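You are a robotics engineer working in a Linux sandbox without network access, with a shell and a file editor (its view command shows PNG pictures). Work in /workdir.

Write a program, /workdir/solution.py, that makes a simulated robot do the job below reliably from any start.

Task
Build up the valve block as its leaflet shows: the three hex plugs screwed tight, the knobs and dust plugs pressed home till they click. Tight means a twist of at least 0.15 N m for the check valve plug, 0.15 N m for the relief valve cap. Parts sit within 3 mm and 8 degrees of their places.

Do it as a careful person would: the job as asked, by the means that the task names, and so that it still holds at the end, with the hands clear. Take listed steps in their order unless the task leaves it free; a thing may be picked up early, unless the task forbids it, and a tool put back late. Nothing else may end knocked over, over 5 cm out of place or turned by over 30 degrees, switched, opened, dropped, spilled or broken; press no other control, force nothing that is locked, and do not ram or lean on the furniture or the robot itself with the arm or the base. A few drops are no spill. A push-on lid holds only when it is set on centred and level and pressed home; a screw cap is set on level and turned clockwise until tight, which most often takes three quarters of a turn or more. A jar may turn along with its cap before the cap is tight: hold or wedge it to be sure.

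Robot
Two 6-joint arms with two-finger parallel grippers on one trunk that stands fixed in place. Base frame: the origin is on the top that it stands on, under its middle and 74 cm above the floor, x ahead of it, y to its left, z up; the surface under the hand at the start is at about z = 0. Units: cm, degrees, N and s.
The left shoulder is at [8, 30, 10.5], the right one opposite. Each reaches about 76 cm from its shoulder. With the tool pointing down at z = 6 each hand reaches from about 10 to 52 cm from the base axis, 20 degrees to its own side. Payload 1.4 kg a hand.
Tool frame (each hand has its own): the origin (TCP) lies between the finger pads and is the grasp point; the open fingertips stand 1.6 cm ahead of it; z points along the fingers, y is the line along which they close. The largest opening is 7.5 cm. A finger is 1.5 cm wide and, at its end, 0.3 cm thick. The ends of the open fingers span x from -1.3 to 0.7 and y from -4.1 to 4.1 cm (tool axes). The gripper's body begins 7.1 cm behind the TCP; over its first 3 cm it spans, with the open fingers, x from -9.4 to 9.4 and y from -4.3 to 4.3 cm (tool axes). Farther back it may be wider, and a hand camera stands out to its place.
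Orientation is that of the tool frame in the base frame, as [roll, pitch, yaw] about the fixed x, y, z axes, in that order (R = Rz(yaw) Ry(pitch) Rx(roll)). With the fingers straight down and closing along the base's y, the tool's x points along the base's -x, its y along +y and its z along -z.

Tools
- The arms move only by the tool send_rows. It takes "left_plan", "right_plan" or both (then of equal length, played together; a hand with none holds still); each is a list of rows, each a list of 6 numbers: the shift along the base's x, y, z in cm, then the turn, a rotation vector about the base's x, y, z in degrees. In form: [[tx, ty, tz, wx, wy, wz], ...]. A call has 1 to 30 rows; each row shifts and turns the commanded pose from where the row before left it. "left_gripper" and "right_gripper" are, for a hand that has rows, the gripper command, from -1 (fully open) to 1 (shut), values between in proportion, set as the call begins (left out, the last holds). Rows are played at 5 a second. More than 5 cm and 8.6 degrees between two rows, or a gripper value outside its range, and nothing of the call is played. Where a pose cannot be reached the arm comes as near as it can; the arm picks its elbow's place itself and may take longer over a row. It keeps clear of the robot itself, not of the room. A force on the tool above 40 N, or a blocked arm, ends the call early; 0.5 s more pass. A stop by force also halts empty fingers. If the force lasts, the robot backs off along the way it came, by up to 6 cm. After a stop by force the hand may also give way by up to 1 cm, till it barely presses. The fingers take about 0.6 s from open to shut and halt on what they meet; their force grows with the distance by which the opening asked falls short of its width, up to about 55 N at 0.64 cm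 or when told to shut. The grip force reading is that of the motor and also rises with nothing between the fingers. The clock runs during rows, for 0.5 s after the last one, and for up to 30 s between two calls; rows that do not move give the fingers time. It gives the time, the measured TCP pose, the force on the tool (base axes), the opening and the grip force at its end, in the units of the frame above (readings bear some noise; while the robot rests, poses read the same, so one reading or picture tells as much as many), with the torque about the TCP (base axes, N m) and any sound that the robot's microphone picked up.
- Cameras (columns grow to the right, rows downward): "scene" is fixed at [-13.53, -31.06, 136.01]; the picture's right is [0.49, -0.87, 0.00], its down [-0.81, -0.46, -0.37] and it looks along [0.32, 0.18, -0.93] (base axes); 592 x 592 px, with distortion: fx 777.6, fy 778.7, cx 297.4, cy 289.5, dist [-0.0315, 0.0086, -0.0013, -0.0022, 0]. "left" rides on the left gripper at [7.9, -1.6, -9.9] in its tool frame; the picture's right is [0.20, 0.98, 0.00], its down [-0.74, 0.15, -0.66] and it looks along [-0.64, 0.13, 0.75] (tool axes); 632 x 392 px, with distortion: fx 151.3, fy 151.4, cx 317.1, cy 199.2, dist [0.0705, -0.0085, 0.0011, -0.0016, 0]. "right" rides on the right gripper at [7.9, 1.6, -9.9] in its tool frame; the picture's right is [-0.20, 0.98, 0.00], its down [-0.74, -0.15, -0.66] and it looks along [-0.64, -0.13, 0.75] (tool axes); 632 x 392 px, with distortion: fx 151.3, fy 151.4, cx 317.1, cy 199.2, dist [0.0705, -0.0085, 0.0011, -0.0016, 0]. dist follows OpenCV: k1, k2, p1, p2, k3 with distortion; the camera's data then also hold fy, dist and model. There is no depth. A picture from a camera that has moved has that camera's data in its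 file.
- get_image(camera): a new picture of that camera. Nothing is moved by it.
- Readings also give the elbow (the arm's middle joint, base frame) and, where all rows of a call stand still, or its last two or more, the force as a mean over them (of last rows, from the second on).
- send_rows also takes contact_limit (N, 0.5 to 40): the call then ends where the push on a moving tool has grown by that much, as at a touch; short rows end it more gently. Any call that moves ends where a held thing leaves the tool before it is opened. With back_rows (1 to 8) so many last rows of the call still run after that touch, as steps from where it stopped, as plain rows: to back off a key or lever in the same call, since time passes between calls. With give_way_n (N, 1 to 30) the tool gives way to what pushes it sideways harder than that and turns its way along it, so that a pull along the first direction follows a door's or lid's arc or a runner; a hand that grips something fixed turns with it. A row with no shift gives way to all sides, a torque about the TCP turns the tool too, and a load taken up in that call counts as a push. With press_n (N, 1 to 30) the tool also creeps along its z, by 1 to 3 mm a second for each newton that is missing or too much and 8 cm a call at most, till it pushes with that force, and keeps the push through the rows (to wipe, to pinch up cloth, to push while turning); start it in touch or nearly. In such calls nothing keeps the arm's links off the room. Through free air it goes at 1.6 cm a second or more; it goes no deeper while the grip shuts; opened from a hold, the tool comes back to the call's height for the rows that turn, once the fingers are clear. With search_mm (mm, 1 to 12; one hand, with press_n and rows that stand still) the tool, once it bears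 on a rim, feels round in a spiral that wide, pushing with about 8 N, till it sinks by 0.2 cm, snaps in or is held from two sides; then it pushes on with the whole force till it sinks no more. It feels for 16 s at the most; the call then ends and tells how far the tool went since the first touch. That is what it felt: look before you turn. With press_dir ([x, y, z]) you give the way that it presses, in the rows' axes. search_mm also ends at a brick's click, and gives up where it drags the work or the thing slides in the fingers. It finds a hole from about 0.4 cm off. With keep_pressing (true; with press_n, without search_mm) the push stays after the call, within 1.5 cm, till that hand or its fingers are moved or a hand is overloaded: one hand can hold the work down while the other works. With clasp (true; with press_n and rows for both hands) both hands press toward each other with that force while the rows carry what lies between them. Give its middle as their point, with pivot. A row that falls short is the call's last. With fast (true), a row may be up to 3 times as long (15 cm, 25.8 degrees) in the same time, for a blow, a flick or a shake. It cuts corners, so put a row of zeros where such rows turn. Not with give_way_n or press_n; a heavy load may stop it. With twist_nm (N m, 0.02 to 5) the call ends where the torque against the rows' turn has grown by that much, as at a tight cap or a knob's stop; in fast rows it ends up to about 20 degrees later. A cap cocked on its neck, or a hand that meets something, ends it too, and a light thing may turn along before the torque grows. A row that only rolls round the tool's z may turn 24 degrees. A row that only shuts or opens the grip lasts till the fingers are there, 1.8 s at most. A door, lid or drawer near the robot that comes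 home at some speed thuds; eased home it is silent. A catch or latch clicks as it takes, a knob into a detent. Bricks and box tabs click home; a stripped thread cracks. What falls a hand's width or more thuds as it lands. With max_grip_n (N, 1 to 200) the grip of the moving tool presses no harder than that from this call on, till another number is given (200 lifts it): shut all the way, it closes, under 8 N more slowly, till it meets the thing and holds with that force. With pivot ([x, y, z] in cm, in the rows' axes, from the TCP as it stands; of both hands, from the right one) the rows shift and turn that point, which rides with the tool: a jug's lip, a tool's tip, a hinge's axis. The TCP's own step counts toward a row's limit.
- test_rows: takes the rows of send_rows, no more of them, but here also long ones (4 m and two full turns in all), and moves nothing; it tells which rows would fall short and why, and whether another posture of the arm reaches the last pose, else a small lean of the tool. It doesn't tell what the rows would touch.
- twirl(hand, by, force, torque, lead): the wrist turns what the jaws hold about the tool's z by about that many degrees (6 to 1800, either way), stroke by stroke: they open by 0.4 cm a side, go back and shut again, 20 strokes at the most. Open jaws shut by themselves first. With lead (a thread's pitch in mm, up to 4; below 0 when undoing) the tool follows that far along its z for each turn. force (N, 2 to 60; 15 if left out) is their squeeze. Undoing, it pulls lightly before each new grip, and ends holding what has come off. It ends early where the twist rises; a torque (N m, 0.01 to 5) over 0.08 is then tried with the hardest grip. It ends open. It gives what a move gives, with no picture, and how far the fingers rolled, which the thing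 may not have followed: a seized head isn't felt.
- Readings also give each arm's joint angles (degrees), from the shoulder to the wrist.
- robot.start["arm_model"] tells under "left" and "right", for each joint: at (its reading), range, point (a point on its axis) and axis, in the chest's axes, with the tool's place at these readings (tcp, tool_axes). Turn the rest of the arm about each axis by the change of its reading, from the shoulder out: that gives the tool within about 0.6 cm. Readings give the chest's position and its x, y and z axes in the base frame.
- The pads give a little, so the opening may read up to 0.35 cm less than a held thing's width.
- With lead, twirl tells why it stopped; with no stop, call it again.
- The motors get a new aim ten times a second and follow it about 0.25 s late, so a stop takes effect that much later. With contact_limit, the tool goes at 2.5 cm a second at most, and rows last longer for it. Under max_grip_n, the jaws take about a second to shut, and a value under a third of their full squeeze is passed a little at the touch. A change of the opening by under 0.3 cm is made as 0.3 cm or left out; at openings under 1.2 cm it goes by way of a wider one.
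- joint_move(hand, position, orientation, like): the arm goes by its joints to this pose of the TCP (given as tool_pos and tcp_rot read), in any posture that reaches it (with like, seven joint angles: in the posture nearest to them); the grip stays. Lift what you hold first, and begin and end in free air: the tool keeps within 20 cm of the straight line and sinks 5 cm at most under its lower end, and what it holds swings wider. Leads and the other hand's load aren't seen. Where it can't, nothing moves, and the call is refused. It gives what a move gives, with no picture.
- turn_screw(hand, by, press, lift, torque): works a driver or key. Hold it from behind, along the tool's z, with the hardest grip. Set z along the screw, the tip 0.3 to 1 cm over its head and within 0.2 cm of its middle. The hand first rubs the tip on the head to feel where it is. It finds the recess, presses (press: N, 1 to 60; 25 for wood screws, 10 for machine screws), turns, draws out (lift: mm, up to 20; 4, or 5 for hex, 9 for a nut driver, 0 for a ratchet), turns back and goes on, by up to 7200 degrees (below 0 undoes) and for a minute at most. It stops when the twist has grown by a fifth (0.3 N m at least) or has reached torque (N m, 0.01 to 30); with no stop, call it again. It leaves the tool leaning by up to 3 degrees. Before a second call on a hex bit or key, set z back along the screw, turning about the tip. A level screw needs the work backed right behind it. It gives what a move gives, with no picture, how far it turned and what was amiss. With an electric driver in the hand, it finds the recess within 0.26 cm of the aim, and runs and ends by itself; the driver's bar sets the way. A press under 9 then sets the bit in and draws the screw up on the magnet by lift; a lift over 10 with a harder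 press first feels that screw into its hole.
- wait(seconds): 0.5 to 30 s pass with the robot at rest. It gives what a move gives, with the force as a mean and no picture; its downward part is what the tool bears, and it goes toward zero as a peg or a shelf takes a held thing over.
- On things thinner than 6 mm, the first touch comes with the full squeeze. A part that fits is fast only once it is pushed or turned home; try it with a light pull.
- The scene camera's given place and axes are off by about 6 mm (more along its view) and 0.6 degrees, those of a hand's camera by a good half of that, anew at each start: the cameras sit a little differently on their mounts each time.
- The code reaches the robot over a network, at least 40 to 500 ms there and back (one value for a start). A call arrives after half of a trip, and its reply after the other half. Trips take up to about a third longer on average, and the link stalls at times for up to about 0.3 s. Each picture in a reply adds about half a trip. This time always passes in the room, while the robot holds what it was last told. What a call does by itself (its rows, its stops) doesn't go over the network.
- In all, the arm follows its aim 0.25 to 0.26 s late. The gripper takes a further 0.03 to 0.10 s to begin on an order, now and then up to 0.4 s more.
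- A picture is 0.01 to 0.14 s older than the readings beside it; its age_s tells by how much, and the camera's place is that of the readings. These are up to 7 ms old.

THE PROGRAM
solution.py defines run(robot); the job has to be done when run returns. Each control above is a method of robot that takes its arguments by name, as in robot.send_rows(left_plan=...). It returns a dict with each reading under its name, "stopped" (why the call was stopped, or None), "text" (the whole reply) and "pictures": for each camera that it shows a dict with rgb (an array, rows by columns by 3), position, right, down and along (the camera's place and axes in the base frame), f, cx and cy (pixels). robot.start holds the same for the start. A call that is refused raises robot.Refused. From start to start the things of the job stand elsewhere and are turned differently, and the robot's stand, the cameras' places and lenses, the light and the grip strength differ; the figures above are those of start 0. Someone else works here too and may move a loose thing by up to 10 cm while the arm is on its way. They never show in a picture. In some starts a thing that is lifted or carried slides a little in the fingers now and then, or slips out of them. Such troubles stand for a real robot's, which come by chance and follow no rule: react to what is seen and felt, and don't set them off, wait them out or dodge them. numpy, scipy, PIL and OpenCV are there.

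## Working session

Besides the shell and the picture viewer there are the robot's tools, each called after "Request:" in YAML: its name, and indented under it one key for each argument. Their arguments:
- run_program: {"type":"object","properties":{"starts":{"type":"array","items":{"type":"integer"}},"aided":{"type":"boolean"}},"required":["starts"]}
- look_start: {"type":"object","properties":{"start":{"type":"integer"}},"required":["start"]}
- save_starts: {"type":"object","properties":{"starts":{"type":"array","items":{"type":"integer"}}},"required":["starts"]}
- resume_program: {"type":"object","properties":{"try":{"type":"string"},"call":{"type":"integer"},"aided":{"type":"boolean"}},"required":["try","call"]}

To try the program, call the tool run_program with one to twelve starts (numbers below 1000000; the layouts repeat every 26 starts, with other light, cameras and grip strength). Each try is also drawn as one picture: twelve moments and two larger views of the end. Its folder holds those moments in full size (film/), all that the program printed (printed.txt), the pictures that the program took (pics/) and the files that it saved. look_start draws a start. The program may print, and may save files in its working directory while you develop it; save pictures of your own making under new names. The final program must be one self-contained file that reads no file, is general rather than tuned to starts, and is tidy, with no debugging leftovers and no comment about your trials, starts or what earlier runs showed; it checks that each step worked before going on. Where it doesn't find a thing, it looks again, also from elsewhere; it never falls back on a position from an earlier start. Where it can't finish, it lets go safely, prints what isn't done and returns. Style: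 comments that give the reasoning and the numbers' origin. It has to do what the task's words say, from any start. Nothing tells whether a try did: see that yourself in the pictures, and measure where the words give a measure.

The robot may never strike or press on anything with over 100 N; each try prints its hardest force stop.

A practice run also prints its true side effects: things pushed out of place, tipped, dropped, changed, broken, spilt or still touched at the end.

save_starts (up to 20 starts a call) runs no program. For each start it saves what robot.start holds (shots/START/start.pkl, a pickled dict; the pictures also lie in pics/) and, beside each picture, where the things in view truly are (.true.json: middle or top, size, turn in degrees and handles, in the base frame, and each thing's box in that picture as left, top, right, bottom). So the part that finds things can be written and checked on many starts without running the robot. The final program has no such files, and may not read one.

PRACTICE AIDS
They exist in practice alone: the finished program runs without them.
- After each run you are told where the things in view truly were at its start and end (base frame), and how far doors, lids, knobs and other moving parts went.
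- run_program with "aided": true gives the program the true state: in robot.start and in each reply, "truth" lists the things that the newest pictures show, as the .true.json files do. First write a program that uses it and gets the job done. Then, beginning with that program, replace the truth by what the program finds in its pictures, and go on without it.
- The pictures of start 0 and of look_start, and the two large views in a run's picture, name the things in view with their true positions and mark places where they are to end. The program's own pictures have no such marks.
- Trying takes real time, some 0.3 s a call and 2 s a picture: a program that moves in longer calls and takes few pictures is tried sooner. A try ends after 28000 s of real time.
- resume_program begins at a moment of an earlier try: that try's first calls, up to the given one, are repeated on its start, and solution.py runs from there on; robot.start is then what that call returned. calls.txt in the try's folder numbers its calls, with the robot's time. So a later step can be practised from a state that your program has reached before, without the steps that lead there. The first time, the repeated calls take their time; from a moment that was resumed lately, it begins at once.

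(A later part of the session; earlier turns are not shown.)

```bash
cd /workdir && ls -la . src dev && wc -l src/*.py dev/*.py
```

```text
.:
total 100
drwxr-xr-x  9 agent agent  4096 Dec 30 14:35 .
drwxr-xr-x 22 root  root   4096 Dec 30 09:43 ..
-rwxr-xr-x  1 agent agent   426 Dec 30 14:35 build.sh
drwxr-xr-x  2 agent agent  4096 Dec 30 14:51 dev
drwxr-xr-x  2 agent agent  4096 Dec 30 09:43 pics
drwxr-xr-x 20 agent agent  4096 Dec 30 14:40 runs
drwxr-xr-x 28 agent agent  4096 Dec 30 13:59 shots
-rw-r--r--  1 agent agent 49196 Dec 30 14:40 solution.py
drwxr-xr-x  2 agent agent  4096 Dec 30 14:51 src
drwxr-xr-x  3 agent agent  4096 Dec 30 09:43 start0
-rw-r--r--  1 agent agent   444 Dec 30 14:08 tools_truth.py
drwxr-xr-x  2 agent agent  4096 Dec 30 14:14 v

dev:
total 76056
drwxr-xr-x 2 agent agent     4096 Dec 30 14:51 .
drwxr-xr-x 9 agent agent     4096 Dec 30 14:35 ..
-rw-r--r-- 1 agent agent    73387 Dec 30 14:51 _all.py
-rw-r--r-- 1 agent agent     1244 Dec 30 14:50 a.py
-rw-r--r-- 1 agent agent 42452272 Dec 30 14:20 b1.pkl
-rw-r--r-- 1 agent agent     3790 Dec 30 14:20 b1.py
-rw-r--r-- 1 agent agent 35162291 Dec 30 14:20 b2.pkl
-rw-r--r-- 1 agent agent     2334 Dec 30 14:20 b2.py
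-rw-r--r-- 1 agent agent     1174 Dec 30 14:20 b3.py
-rw-r--r-- 1 agent agent    32224 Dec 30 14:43 c1.pkl
-rw-r--r-- 1 agent agent      986 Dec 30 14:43 c1.py
-rw-r--r-- 1 agent agent     1778 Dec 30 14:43 c2.py
-rw-r--r-- 1 agent agent      556 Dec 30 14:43 c3.py
-rw-r--r-- 1 agent agent     1675 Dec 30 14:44 c4.py
-rw-r--r-- 1 agent agent     1362 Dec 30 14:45 c5.py
-rw-r--r-- 1 agent agent     1426 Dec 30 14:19 cam.py
-rw-r--r-- 1 agent agent      726 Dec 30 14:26 d1.py
-rw-r--r-- 1 agent agent      420 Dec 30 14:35 e1.py
-rw-r--r-- 1 agent agent     1067 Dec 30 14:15 exp1.py
-rw-r--r-- 1 agent agent      629 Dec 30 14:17 exp2.py
-rw-r--r-- 1 agent agent      423 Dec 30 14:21 exp3.py
-rw-r--r-- 1 agent agent      479 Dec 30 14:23 exp4.py
-rw-r--r-- 1 agent agent      500 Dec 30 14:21 f1.py
-rw-r--r-- 1 agent agent      481 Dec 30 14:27 f2.py
-rw-r--r-- 1 agent agent     4669 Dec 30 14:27 f3.pkl
-rw-r--r-- 1 agent agent     4314 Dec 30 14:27 f3.py
-rw-r--r-- 1 agent agent     1189 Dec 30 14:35 fake.py
-rw-r--r-- 1 agent agent      712 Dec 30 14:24 g1.py
-rw-r--r-- 1 agent agent     2236 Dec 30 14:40 harness.py
-rw-r--r-- 1 agent agent     1618 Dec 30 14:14 kin.py
-rw-r--r-- 1 agent agent     1647 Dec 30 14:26 l1.py
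-rw-r--r-- 1 agent agent     2789 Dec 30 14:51 lib.py
-rw-r--r-- 1 agent agent     1207 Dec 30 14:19 m1.py
-rw-r--r-- 1 agent agent     1238 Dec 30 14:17 mini.py
-rw-r--r-- 1 agent agent     2588 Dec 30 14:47 p1.py
-rw-r--r-- 1 agent agent     1233 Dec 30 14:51 p2.py
-rw-r--r-- 1 agent agent      854 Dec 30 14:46 recal.py
-rw-r--r-- 1 agent agent     1773 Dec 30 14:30 t1.py
-rw-r--r-- 1 agent agent      909 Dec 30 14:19 util.py
-rw-r--r-- 1 agent agent      741 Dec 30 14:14 ws.py

src:
total 100
drwxr-xr-x 2 agent agent  4096 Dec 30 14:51 .
drwxr-xr-x 9 agent agent  4096 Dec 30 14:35 ..
-rw-r--r-- 1 agent agent  4255 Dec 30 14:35 10_base.py
-rw-r--r-- 1 agent agent 15050 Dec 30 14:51 20_arm.py
-rw-r--r-- 1 agent agent 14358 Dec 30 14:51 30_block.py
-rw-r--r-- 1 agent agent  9256 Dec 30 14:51 40_parts.py
-rw-r--r-- 1 agent agent  8531 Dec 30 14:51 50_room.py
-rw-r--r-- 1 agent agent 12937 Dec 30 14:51 55_find.py
-rw-r--r-- 1 agent agent  8986 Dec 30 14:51 60_look.py
   115 src/10_base.py
   292 src/20_arm.py
   300 src/30_block.py
   198 src/40_parts.py
   177 src/50_room.py
   240 src/55_find.py
   186 src/60_look.py
  1522 dev/_all.py
    24 dev/a.py
    61 dev/b1.py
    34 dev/b2.py
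    23 dev/b3.py
    19 dev/c1.py
    26 dev/c2.py
     8 dev/c3.py
    22 dev/c4.py
    25 dev/c5.py
    25 dev/cam.py
    14 dev/d1.py
     7 dev/e1.py
    26 dev/exp1.py
    14 dev/exp2.py
    10 dev/exp3.py
    12 dev/exp4.py
     9 dev/f1.py
     8 dev/f2.py
    67 dev/f3.py
    21 dev/fake.py
    14 dev/g1.py
    43 dev/harness.py
    32 dev/kin.py
    18 dev/l1.py
    50 dev/lib.py
    26 dev/m1.py
    24 dev/mini.py
    41 dev/p1.py
    16 dev/p2.py
    12 dev/recal.py
    33 dev/t1.py
    15 dev/util.py
    18 dev/ws.py
  3827 total
```

```bash
cd /workdir && cat src/10_base.py src/20_arm.py
```

```text
"""Builds up the valve block in the order of its leaflet.

Units are cm, degrees and N. A pose is a position and a rotation matrix in the base frame.
"""
import copy

import cv2
import numpy as np
from scipy.ndimage import map_coordinates
from scipy.optimize import least_squares, minimize
from scipy.sparse.csgraph import dijkstra
from scipy.spatial.transform import Rotation

UP = np.array([0.0, 0.0, 1.0])
DOWN = np.diag([-1.0, 1.0, -1.0])  # fingers straight down, closing along the base's y


class Trouble(Exception):
    """A step did not work; the caller may look again and try anew."""


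def turn(vector):
    """Rotation matrices of rotation vectors in degrees (any leading shape)."""
    vector = np.asarray(vector, float)
    flat = Rotation.from_rotvec(vector.reshape(-1, 3), degrees=True).as_matrix()
    return flat.reshape(vector.shape[:-1] + (3, 3))


def turn_of(matrix):
    """Rotation vectors in degrees of rotation matrices (any leading shape)."""
    flat = Rotation.from_matrix(matrix.reshape(-1, 3, 3)).as_rotvec(degrees=True)
    return flat.reshape(matrix.shape[:-2] + (3,))


def norm(vector):
    return np.linalg.norm(vector, axis=-1)


def unit(vector):
    return vector / (norm(vector)[..., None] + 1e-12)


def apply(matrix, vector):
    return (matrix @ np.asarray(vector, float)[..., None])[..., 0]


def transposed(matrix):
    return np.swapaxes(matrix, -1, -2)


def circle(count):
    angle = np.arange(count) * 2 * np.pi / count
    return np.c_[np.cos(angle), np.sin(angle), np.zeros(count)]


def sample(image, pixels):
    return map_coordinates(image, [pixels[..., 1], pixels[..., 0]], order=1, mode="nearest")


class View:
    """A picture with its lens and its camera's pose."""

    # The hand lens's polynomial folds back beyond this squared radius, which is just
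    # outside the picture's corners.
    FOLD = 6.5

    def __init__(self, picture):
        self.rgb = np.ascontiguousarray(picture["rgb"])
        self.eye = np.array(picture["position"], float)
        axes = np.array([picture["right"], picture["down"], picture["along"]], float).T
        self.axes = Rotation.from_matrix(axes).as_matrix()
        self.focal = np.array([picture["f"], picture.get("fy", picture["f"])], float)
        self.centre = np.array([picture["cx"], picture["cy"]], float)
        self.lens = np.array(picture.get("dist", np.zeros(5)), float)
        self.size = np.array(self.rgb.shape[1::-1])
        self.cache = {}

    def moved(self, step, pivot):
        """The same picture with the camera shifted by step[:3] and turned by step[3:]."""
        other, spin = copy.copy(self), turn(step[3:])
        other.axes = spin @ self.axes
        other.eye = pivot + spin @ (self.eye - pivot) + step[:3]
        return other

    def _bend(self, x, y):
        k1, k2, p1, p2, k3 = self.lens
        r2 = np.minimum(x * x + y * y, self.FOLD)
        gain = 1 + r2 * (k1 + r2 * (k2 + r2 * k3))
        x, y = np.clip(x, -3, 3), np.clip(y, -3, 3)
        return gain, 2 * p1 * x * y + p2 * (r2 + 2 * x * x), p1 * (r2 + 2 * y * y) + 2 * p2 * x * y

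    def pixel(self, points):
        local = (np.asarray(points, float) - self.eye) @ self.axes
        depth = np.maximum(local[..., 2], 0.05)
        x, y = local[..., 0] / depth, local[..., 1] / depth
        gain, dx, dy = self._bend(x, y)
        return np.stack([x * gain + dx, y * gain + dy], -1) * self.focal + self.centre

    def ray(self, pixels):
        bent = (np.asarray(pixels, float) - self.centre) / self.focal
        x, y = bent[..., 0], bent[..., 1]
        for _ in range(10):
            gain, dx, dy = self._bend(x, y)
            x, y = (bent[..., 0] - dx) / gain, (bent[..., 1] - dy) / gain
        return unit(np.stack([x, y, np.ones_like(x)], -1) @ self.axes.T)

    def ground(self, pixels, height):
        """Where the pixels' rays meet the level plane at that height."""
        ray = self.ray(pixels)
        return self.eye + ray * ((height - self.eye[2]) / np.minimum(ray[..., 2], -1e-3))[..., None]

    def holds(self, points, border=4):
        pixels = self.pixel(points)
        ahead = (np.asarray(points) - self.eye) @ self.axes[:, 2] > 1
        return ahead & ((pixels >= border) & (pixels < self.size - 1 - border)).all(-1)
# ---------------------------------------------------------------------------------------------
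# The hand and the arm
# ---------------------------------------------------------------------------------------------

TIP = 1.6  # the fingertips stand this far ahead of the TCP
WIDE = 7.5  # the largest opening
# A finger's shape, measured in pictures of the hand: tool z, back edge x, thickness.
# Its front edge is straight.
FINGER = np.array([
    [1.6, -0.45, 0.21], [0.5, -1.35, 0.39], [-0.5, -2.22, 0.53], [-1.5, -3.09, 0.74],
    [-3.0, -4.5, 1.34], [-4.3, -6.4, 1.84], [-5.5, -9.4, 2.6], [-7.0, -9.4, 2.8]])
FRONT = 0.66


def finger_at(z):
    """Back edge and thickness of a finger at that tool z."""
    return (np.interp(-z, -FINGER[:, 0], FINGER[:, 1]), np.interp(-z, -FINGER[:, 0], FINGER[:, 2]))


def hand_balls(opening, side):
    """Balls (x, y, z, radius) that fill the hand, in the tool frame.

    Away from the fingertips they are padded, as the hand's lean is known less well there.
    """
    balls = []
    for z in (1.45, 1.0, 0.4, -0.3, -1.1, -2.0, -3.0, -4.2, -5.6):
        back, thick = finger_at(z)
        radius = max(thick / 2, 0.15)
        count = int(np.clip((FRONT - back) / (0.5 + radius), 2, 5)) + 1
        for x in np.linspace(FRONT - radius, back + radius, count):
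            for sign in (-1, 1):
                balls.append([x, sign * (opening / 2 + radius), z, radius + 0.04 * (1.45 - z)])
    balls += [[x, y, -8.0, 1.7] for x in (-0.4, -3.0, -5.8, -8.4) for y in (-3.5, 0, 3.5)]
    balls += [[-4.4, 0, -11.5, 3.5], [-4.4, 0, -15.0, 3.5], [-8.0, 0, -9.8, 2.2]]
    balls += [[7.9, -1.6 * side, -10.5, 2.1], [4.8, -1.1 * side, -11.2, 1.2],
              [2.0, -0.6 * side, -11.4, 1.2]]  # the camera and its stalk
    return np.array(balls)


class Arm:
    """One arm: its kinematics, and moves that make up for its soft, sticky joints.

    Joint angles here are the true ones: the motors' readings plus offsets found by camera.
    """

    # A link comes to rest this far short of its command (degrees, measured on free moves).
    # Most of that is friction, which the motor's reading shows; the backlash it does not show.
    PLAY = np.array([0.45, 0.85, 0.97, 0.68, 0.73, 0.62])
    BACKLASH = np.array([0.14, 0.01, 0.04, 0.04, 0.1, 0.06])
    LEVER = 15.0  # cm that weigh as much as a radian in the inverse kinematics

    def __init__(self, robot, hand):
        self.robot, self.hand = robot, hand
        self.side = 1 if hand == "left" else -1
        model = robot.start["arm_model"][hand]
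        self.used = [i for i, (low, high) in enumerate(model["range"]) if high > low]
        chest = np.array(robot.start["chest position"])
        self.rest = np.array(model["at"])[self.used]
        self.limits = np.array(model["range"])[self.used]
        self.points = np.array(model["point"])[self.used] + chest
        self.spindles = unit(np.array(model["axis"])[self.used])
        self.crosses = np.array([np.cross(np.eye(3), axis) for axis in self.spindles])
        self.rest_point = np.array(model["tcp"]) + chest
        self.rest_axes = Rotation.from_matrix(np.array(model["tool_axes"]).T).as_matrix()
        self.base = self.points[0] * [1, 1, 0]
        self.offsets = np.zeros(6)
        self.shift = np.zeros(3)  # of the whole arm, in the base frame
        self.mount = np.zeros(6)  # the camera's shift and turn off its nominal mount
        self.motors = self.rest.copy()
        self.load = None  # the part in the fingers, posed in the tool frame
        self.read(robot.start)
        self.command = self.motors.copy()  # the commanded pose, as joint angles
        self.lens = View(robot.start["pictures"][hand])
        self.given_axes = self.read_axes.T @ self.lens.axes
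        # The mount as the robot's description gives it.
        self.nominal_eye = np.array([7.9, -1.62 * self.side, -9.91])

    # -- kinematics

    def chain(self, joints):
        """The TCP's pose and each joint's point and axis, for any stack of joint angles."""
        angle = np.radians(np.asarray(joints, float) - self.rest)[..., None, None]
        spin = np.broadcast_to(np.eye(3), angle.shape[:-3] + (3, 3))
        shift = np.broadcast_to(self.shift, angle.shape[:-3] + (3,))
        points, axes = [], []
        for i, (point, cross) in enumerate(zip(self.points, self.crosses)):
            points.append(spin @ point + shift)
            axes.append(spin @ self.spindles[i])
            part = angle[..., i, :, :]
            spin = spin @ (np.eye(3) + np.sin(part) * cross + (1 - np.cos(part)) * (cross @ cross))
            shift = points[-1] - spin @ point
        return (spin @ self.rest_point + shift, spin @ self.rest_axes,
                np.stack(points, -2), np.stack(axes, -2))

    def pose(self, joints=None):
        return self.chain(self.joints if joints is None else joints)[:2]

    @property
    def joints(self):
        return self.motors + self.offsets

    def solve(self, point, axes, seed=None, margin=2.5, rounds=14):
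        """Joint angles for poses (any stack), and whether each pose is reached.

        The margin to the joints' ends leaves room for the play that commands add.
        """
        point, axes = np.asarray(point, float), np.asarray(axes, float)
        shape = np.broadcast_shapes(point.shape[:-1], axes.shape[:-2])
        low, high = self.limits.T + self.offsets + np.array([[margin], [-margin]])
        if seed is None:
            seed = self._seed(np.broadcast_to(point, shape + (3,)), axes)
        joints = np.broadcast_to(seed, shape + (6,)).copy()
        for count in range(rounds + 1):
            now, now_axes, points, spindles = self.chain(joints)
            twist = np.radians(turn_of(axes @ transposed(now_axes))) * self.LEVER
            error = np.concatenate([point - now, twist], -1)
            if count == rounds or norm(error).max() < 0.002:
                break
            rows = np.concatenate([np.cross(spindles, now[..., None, :] - points),
                                   spindles * self.LEVER], -1)
            step = np.degrees(np.linalg.solve(rows @ transposed(rows) + 0.2 * np.eye(6),
                                              rows @ error[..., None])[..., 0])
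            step *= np.minimum(1, 30 / (np.abs(step).max(-1, keepdims=True) + 1e-9))
            joints = np.clip(joints + step, low, high)
        return joints, norm(error) < 0.03

    def _seed(self, point, axes):
        """The rest posture, swung toward the wrist's place and rolled to the wanted heading."""
        wrist = point + apply(axes, self.rest_axes.T @ (self.points[4] * [0, 0, 1]
                              + self.points[5] * [1, 1, 0] - self.rest_point)) - self.base
        swing = np.degrees(np.arctan2(wrist[..., 1], wrist[..., 0]))
        change = axes @ self.rest_axes.T
        heading = np.degrees(np.arctan2(change[..., 1, 0] - change[..., 0, 1],
                                        change[..., 0, 0] + change[..., 1, 1]))
        seed = np.broadcast_to(self.rest, swing.shape + (6,)).copy()
        seed[..., 0] += swing * np.sign(self.spindles[0, 2])
        seed[..., 5] += ((heading - swing + 180) % 360 - 180) * np.sign(self.spindles[5, 2])
        return seed

    def balls(self, joints, opening, load=None):
        """Centres and radii of balls that fill the hand, its load, the wrist and the forearm."""
        point, axes, points, _ = self.chain(joints)
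        local = hand_balls(opening, self.side)
        if load is not None:
            local = np.vstack([local, load.balls()])
        centres = point[..., None, :] + local[:, :3] @ transposed(axes)
        elbow, wrist = points[..., 2, :], points[..., 3, :]
        links = np.stack([points[..., 4, :], wrist, (2 * wrist + elbow) / 3,
                          (wrist + 2 * elbow) / 3], -2)
        return np.concatenate([centres, links], -2), np.r_[local[:, 3], 4.5, 5.5, 4.0, 4.0]

    def bulk(self):
        """A few big balls round the whole arm as it stands, for the other arm to avoid."""
        point, axes, points, _ = self.chain(self.joints)
        hand = point + np.array([[-1, 0, -2], [-5, 0, -7], [-4.4, 0, -14], [7, 0, -10.5]]) @ axes.T
        share = np.linspace(0, 1, 6)[:, None]
        links = [points[i] + share * (points[i + 1] - points[i]) for i in (1, 2)]
        foot = self.base + [[0, 0, 1], [0, 0, 5]]
        return np.vstack([hand, foot] + links), np.r_[5.5, 6.5, 5, 3, np.full(14, 5.0)]

    # -- readings and pictures

    def read(self, reply):
        self.reply = reply
        self.width = reply[self.hand + "_width"]
        self.read_axes = Rotation.from_euler("xyz", reply[self.hand + "_tcp_rot"],
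                                             degrees=True).as_matrix()
        # The TCP's reading has finer digits than the joints' readings.
        seed = np.array(reply[self.hand + "_joint angles"])[self.used]
        self.raw = self.solve(reply[self.hand + "_tool_pos"] + self.shift, self.read_axes, seed,
                              margin=-20, rounds=3)[0]
        self.motors = np.clip(self.motors, self.raw - self.BACKLASH, self.raw + self.BACKLASH)

    def camera(self, joints, mount=None):
        """The hand camera's pose at these joint angles."""
        mount = self.mount if mount is None else mount
        point, axes = self.pose(joints)
        eye = self.nominal_eye + self.given_axes @ mount[:3]
        return point + axes @ eye, axes @ self.given_axes @ turn(mount[3:])

    def view_from(self, joints):
        """A view without a picture, to work out what the camera would see from there."""
        view = copy.copy(self.lens)
        view.eye, view.axes = self.camera(joints)
        return view

    def in_tool(self, view, mount=None):
        """The same picture with the camera posed in the tool frame."""
        mount = self.mount if mount is None else mount
        local = copy.copy(view)
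        local.eye = self.nominal_eye + self.given_axes @ mount[:3]
        local.axes = self.given_axes @ turn(mount[3:])
        return local

    def picture(self):
        view = View(self.robot.get_image(camera=self.hand)["pictures"][self.hand])
        # The wrist creeps on after a move; the picture's own axes tell how far.
        _, axes, _, spindles = self.chain(self.raw)
        creep = turn_of(view.axes @ (axes @ self.given_axes).T)
        self.raw[3:] += np.linalg.lstsq(spindles[3:].T, creep, rcond=0.05)[0]
        self.motors = np.clip(self.motors, self.raw - self.BACKLASH, self.raw + self.BACKLASH)
        view.arm, view.motors, view.opening = self, self.motors.copy(), self.width
        view.eye, view.axes = self.camera(self.joints)
        return view

    # -- moves

    def send(self, rows, opening=None, **options):
        if opening is not None:
            options[self.hand + "_gripper"] = float(np.clip(1 - 2 * opening / WIDE, -1, 1))
        options[self.hand + "_plan"] = [[round(float(v), 4) for v in row] for row in rows]
        self.read(self.robot.send_rows(**options))
        return self.reply

    def hold(self, rows=3, opening=None, **options):
        return self.send(np.zeros((rows, 6)), opening, **options)

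    def lose_command(self):
        """After a stop or a call that moves by itself, the command is near the reading."""
        self.command = self.motors.copy()

    def follow(self, path, speed=20.0, rest=2, opening=None, push=1.0, **options):
        """Goes through these joint angles at up to that speed (cm/s).

        Each joint is commanded past its goal by its play (times push), the way it is going.
        """
        path = np.vstack([self.joints, path])
        lag, commands = self.command - self.motors, [self.command]
        for start, goal in zip(path, path[1:]):
            way = goal - start
            lag = np.where(np.abs(way) > 0.04, np.sign(way) * self.PLAY * push,
                           np.clip(lag, -self.PLAY, self.PLAY) * 0.5)
            points, axes = self.pose(start + np.linspace(0, 1, 9)[:, None] * way)
            shift = norm(np.diff(points, axis=0)).max()
            swing = norm(turn_of(axes[1:] @ transposed(axes[:-1]))).max()
            count = int(np.ceil(8 * max(shift / min(speed / 5, 3.6), swing / 6.0, 0.1)))
            commands += [start + way * (i + 1) / count - self.offsets + lag for i in range(count)]
        commands = np.clip(commands, *(self.limits.T + np.array([[0.3], [-0.3]])))
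        commands[0] = self.command
        points, axes = self.pose(commands)
        steps = np.c_[np.diff(points, axis=0), turn_of(axes[1:] @ transposed(axes[:-1]))]
        rows = []
        for step in steps:  # a call's limits: 5 cm and 8.6 degrees a row, 30 rows
            pieces = int(max(norm(step[:3]) / 4.9, norm(step[3:]) / 8.5)) + 1
            rows += [step / pieces] * pieces
        rows += [np.zeros(6)] * rest
        for first in range(0, len(rows), 30):
            reply = self.send(rows[first:first + 30], opening, **options)
            if reply["stopped"] or "out of reach" in reply["text"]:
                self.lose_command()
                return reply
        self.command = commands[-1]
        return reply

    def trust_rest(self):
        """At rest in free air no joint trails by much more than its play."""
        self.command = self.motors + np.clip(self.command - self.motors,
                                             -self.PLAY - 0.5, self.PLAY + 0.5)

    def line(self, point, axes, seed=None):
        """Joint angles along the straight way to a pose, or None where it leaves the reach."""
        seed = self.joints if seed is None else seed
        start, start_axes = self.pose(seed)
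        swing = turn_of(axes @ start_axes.T)
        count = int(max(norm(point - start) / 1.5, norm(swing) / 10)) + 1
        share = np.arange(1, count + 1)[:, None] / count
        path, reached = self.solve(start + share * (point - start),
                                   turn(share * swing) @ start_axes, seed, margin=0.8)
        return path if reached.all() else None

    def slide(self, point, axes, **options):
        path = self.line(point, axes)
        if path is None:
            raise Trouble("the pose is out of reach")
        return self.follow(path, **options)

    def miss(self, point, axes, spot):
        """How far a spot of the tool is from where that pose puts it, and the angle left."""
        now, now_axes = self.pose()
        return point + axes @ spot - now - now_axes @ spot, norm(turn_of(axes @ now_axes.T))

    def settle(self, point, axes, within=0.06, spot=(0, 0, TIP), tries=6, **options):
        """Nudges the tool toward a pose until a spot of it is that near its place."""
        spot = np.asarray(spot, float)
        for _ in range(tries):
            off, angle = self.miss(point, axes, spot)
            if norm(off * [1, 1, 0.6]) < within and angle < 12 * within:
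                return True
            reply = self.slide(point, axes, speed=5.0, rest=4, push=0.85, **options)
            if reply["stopped"]:
                return False
        return False
```

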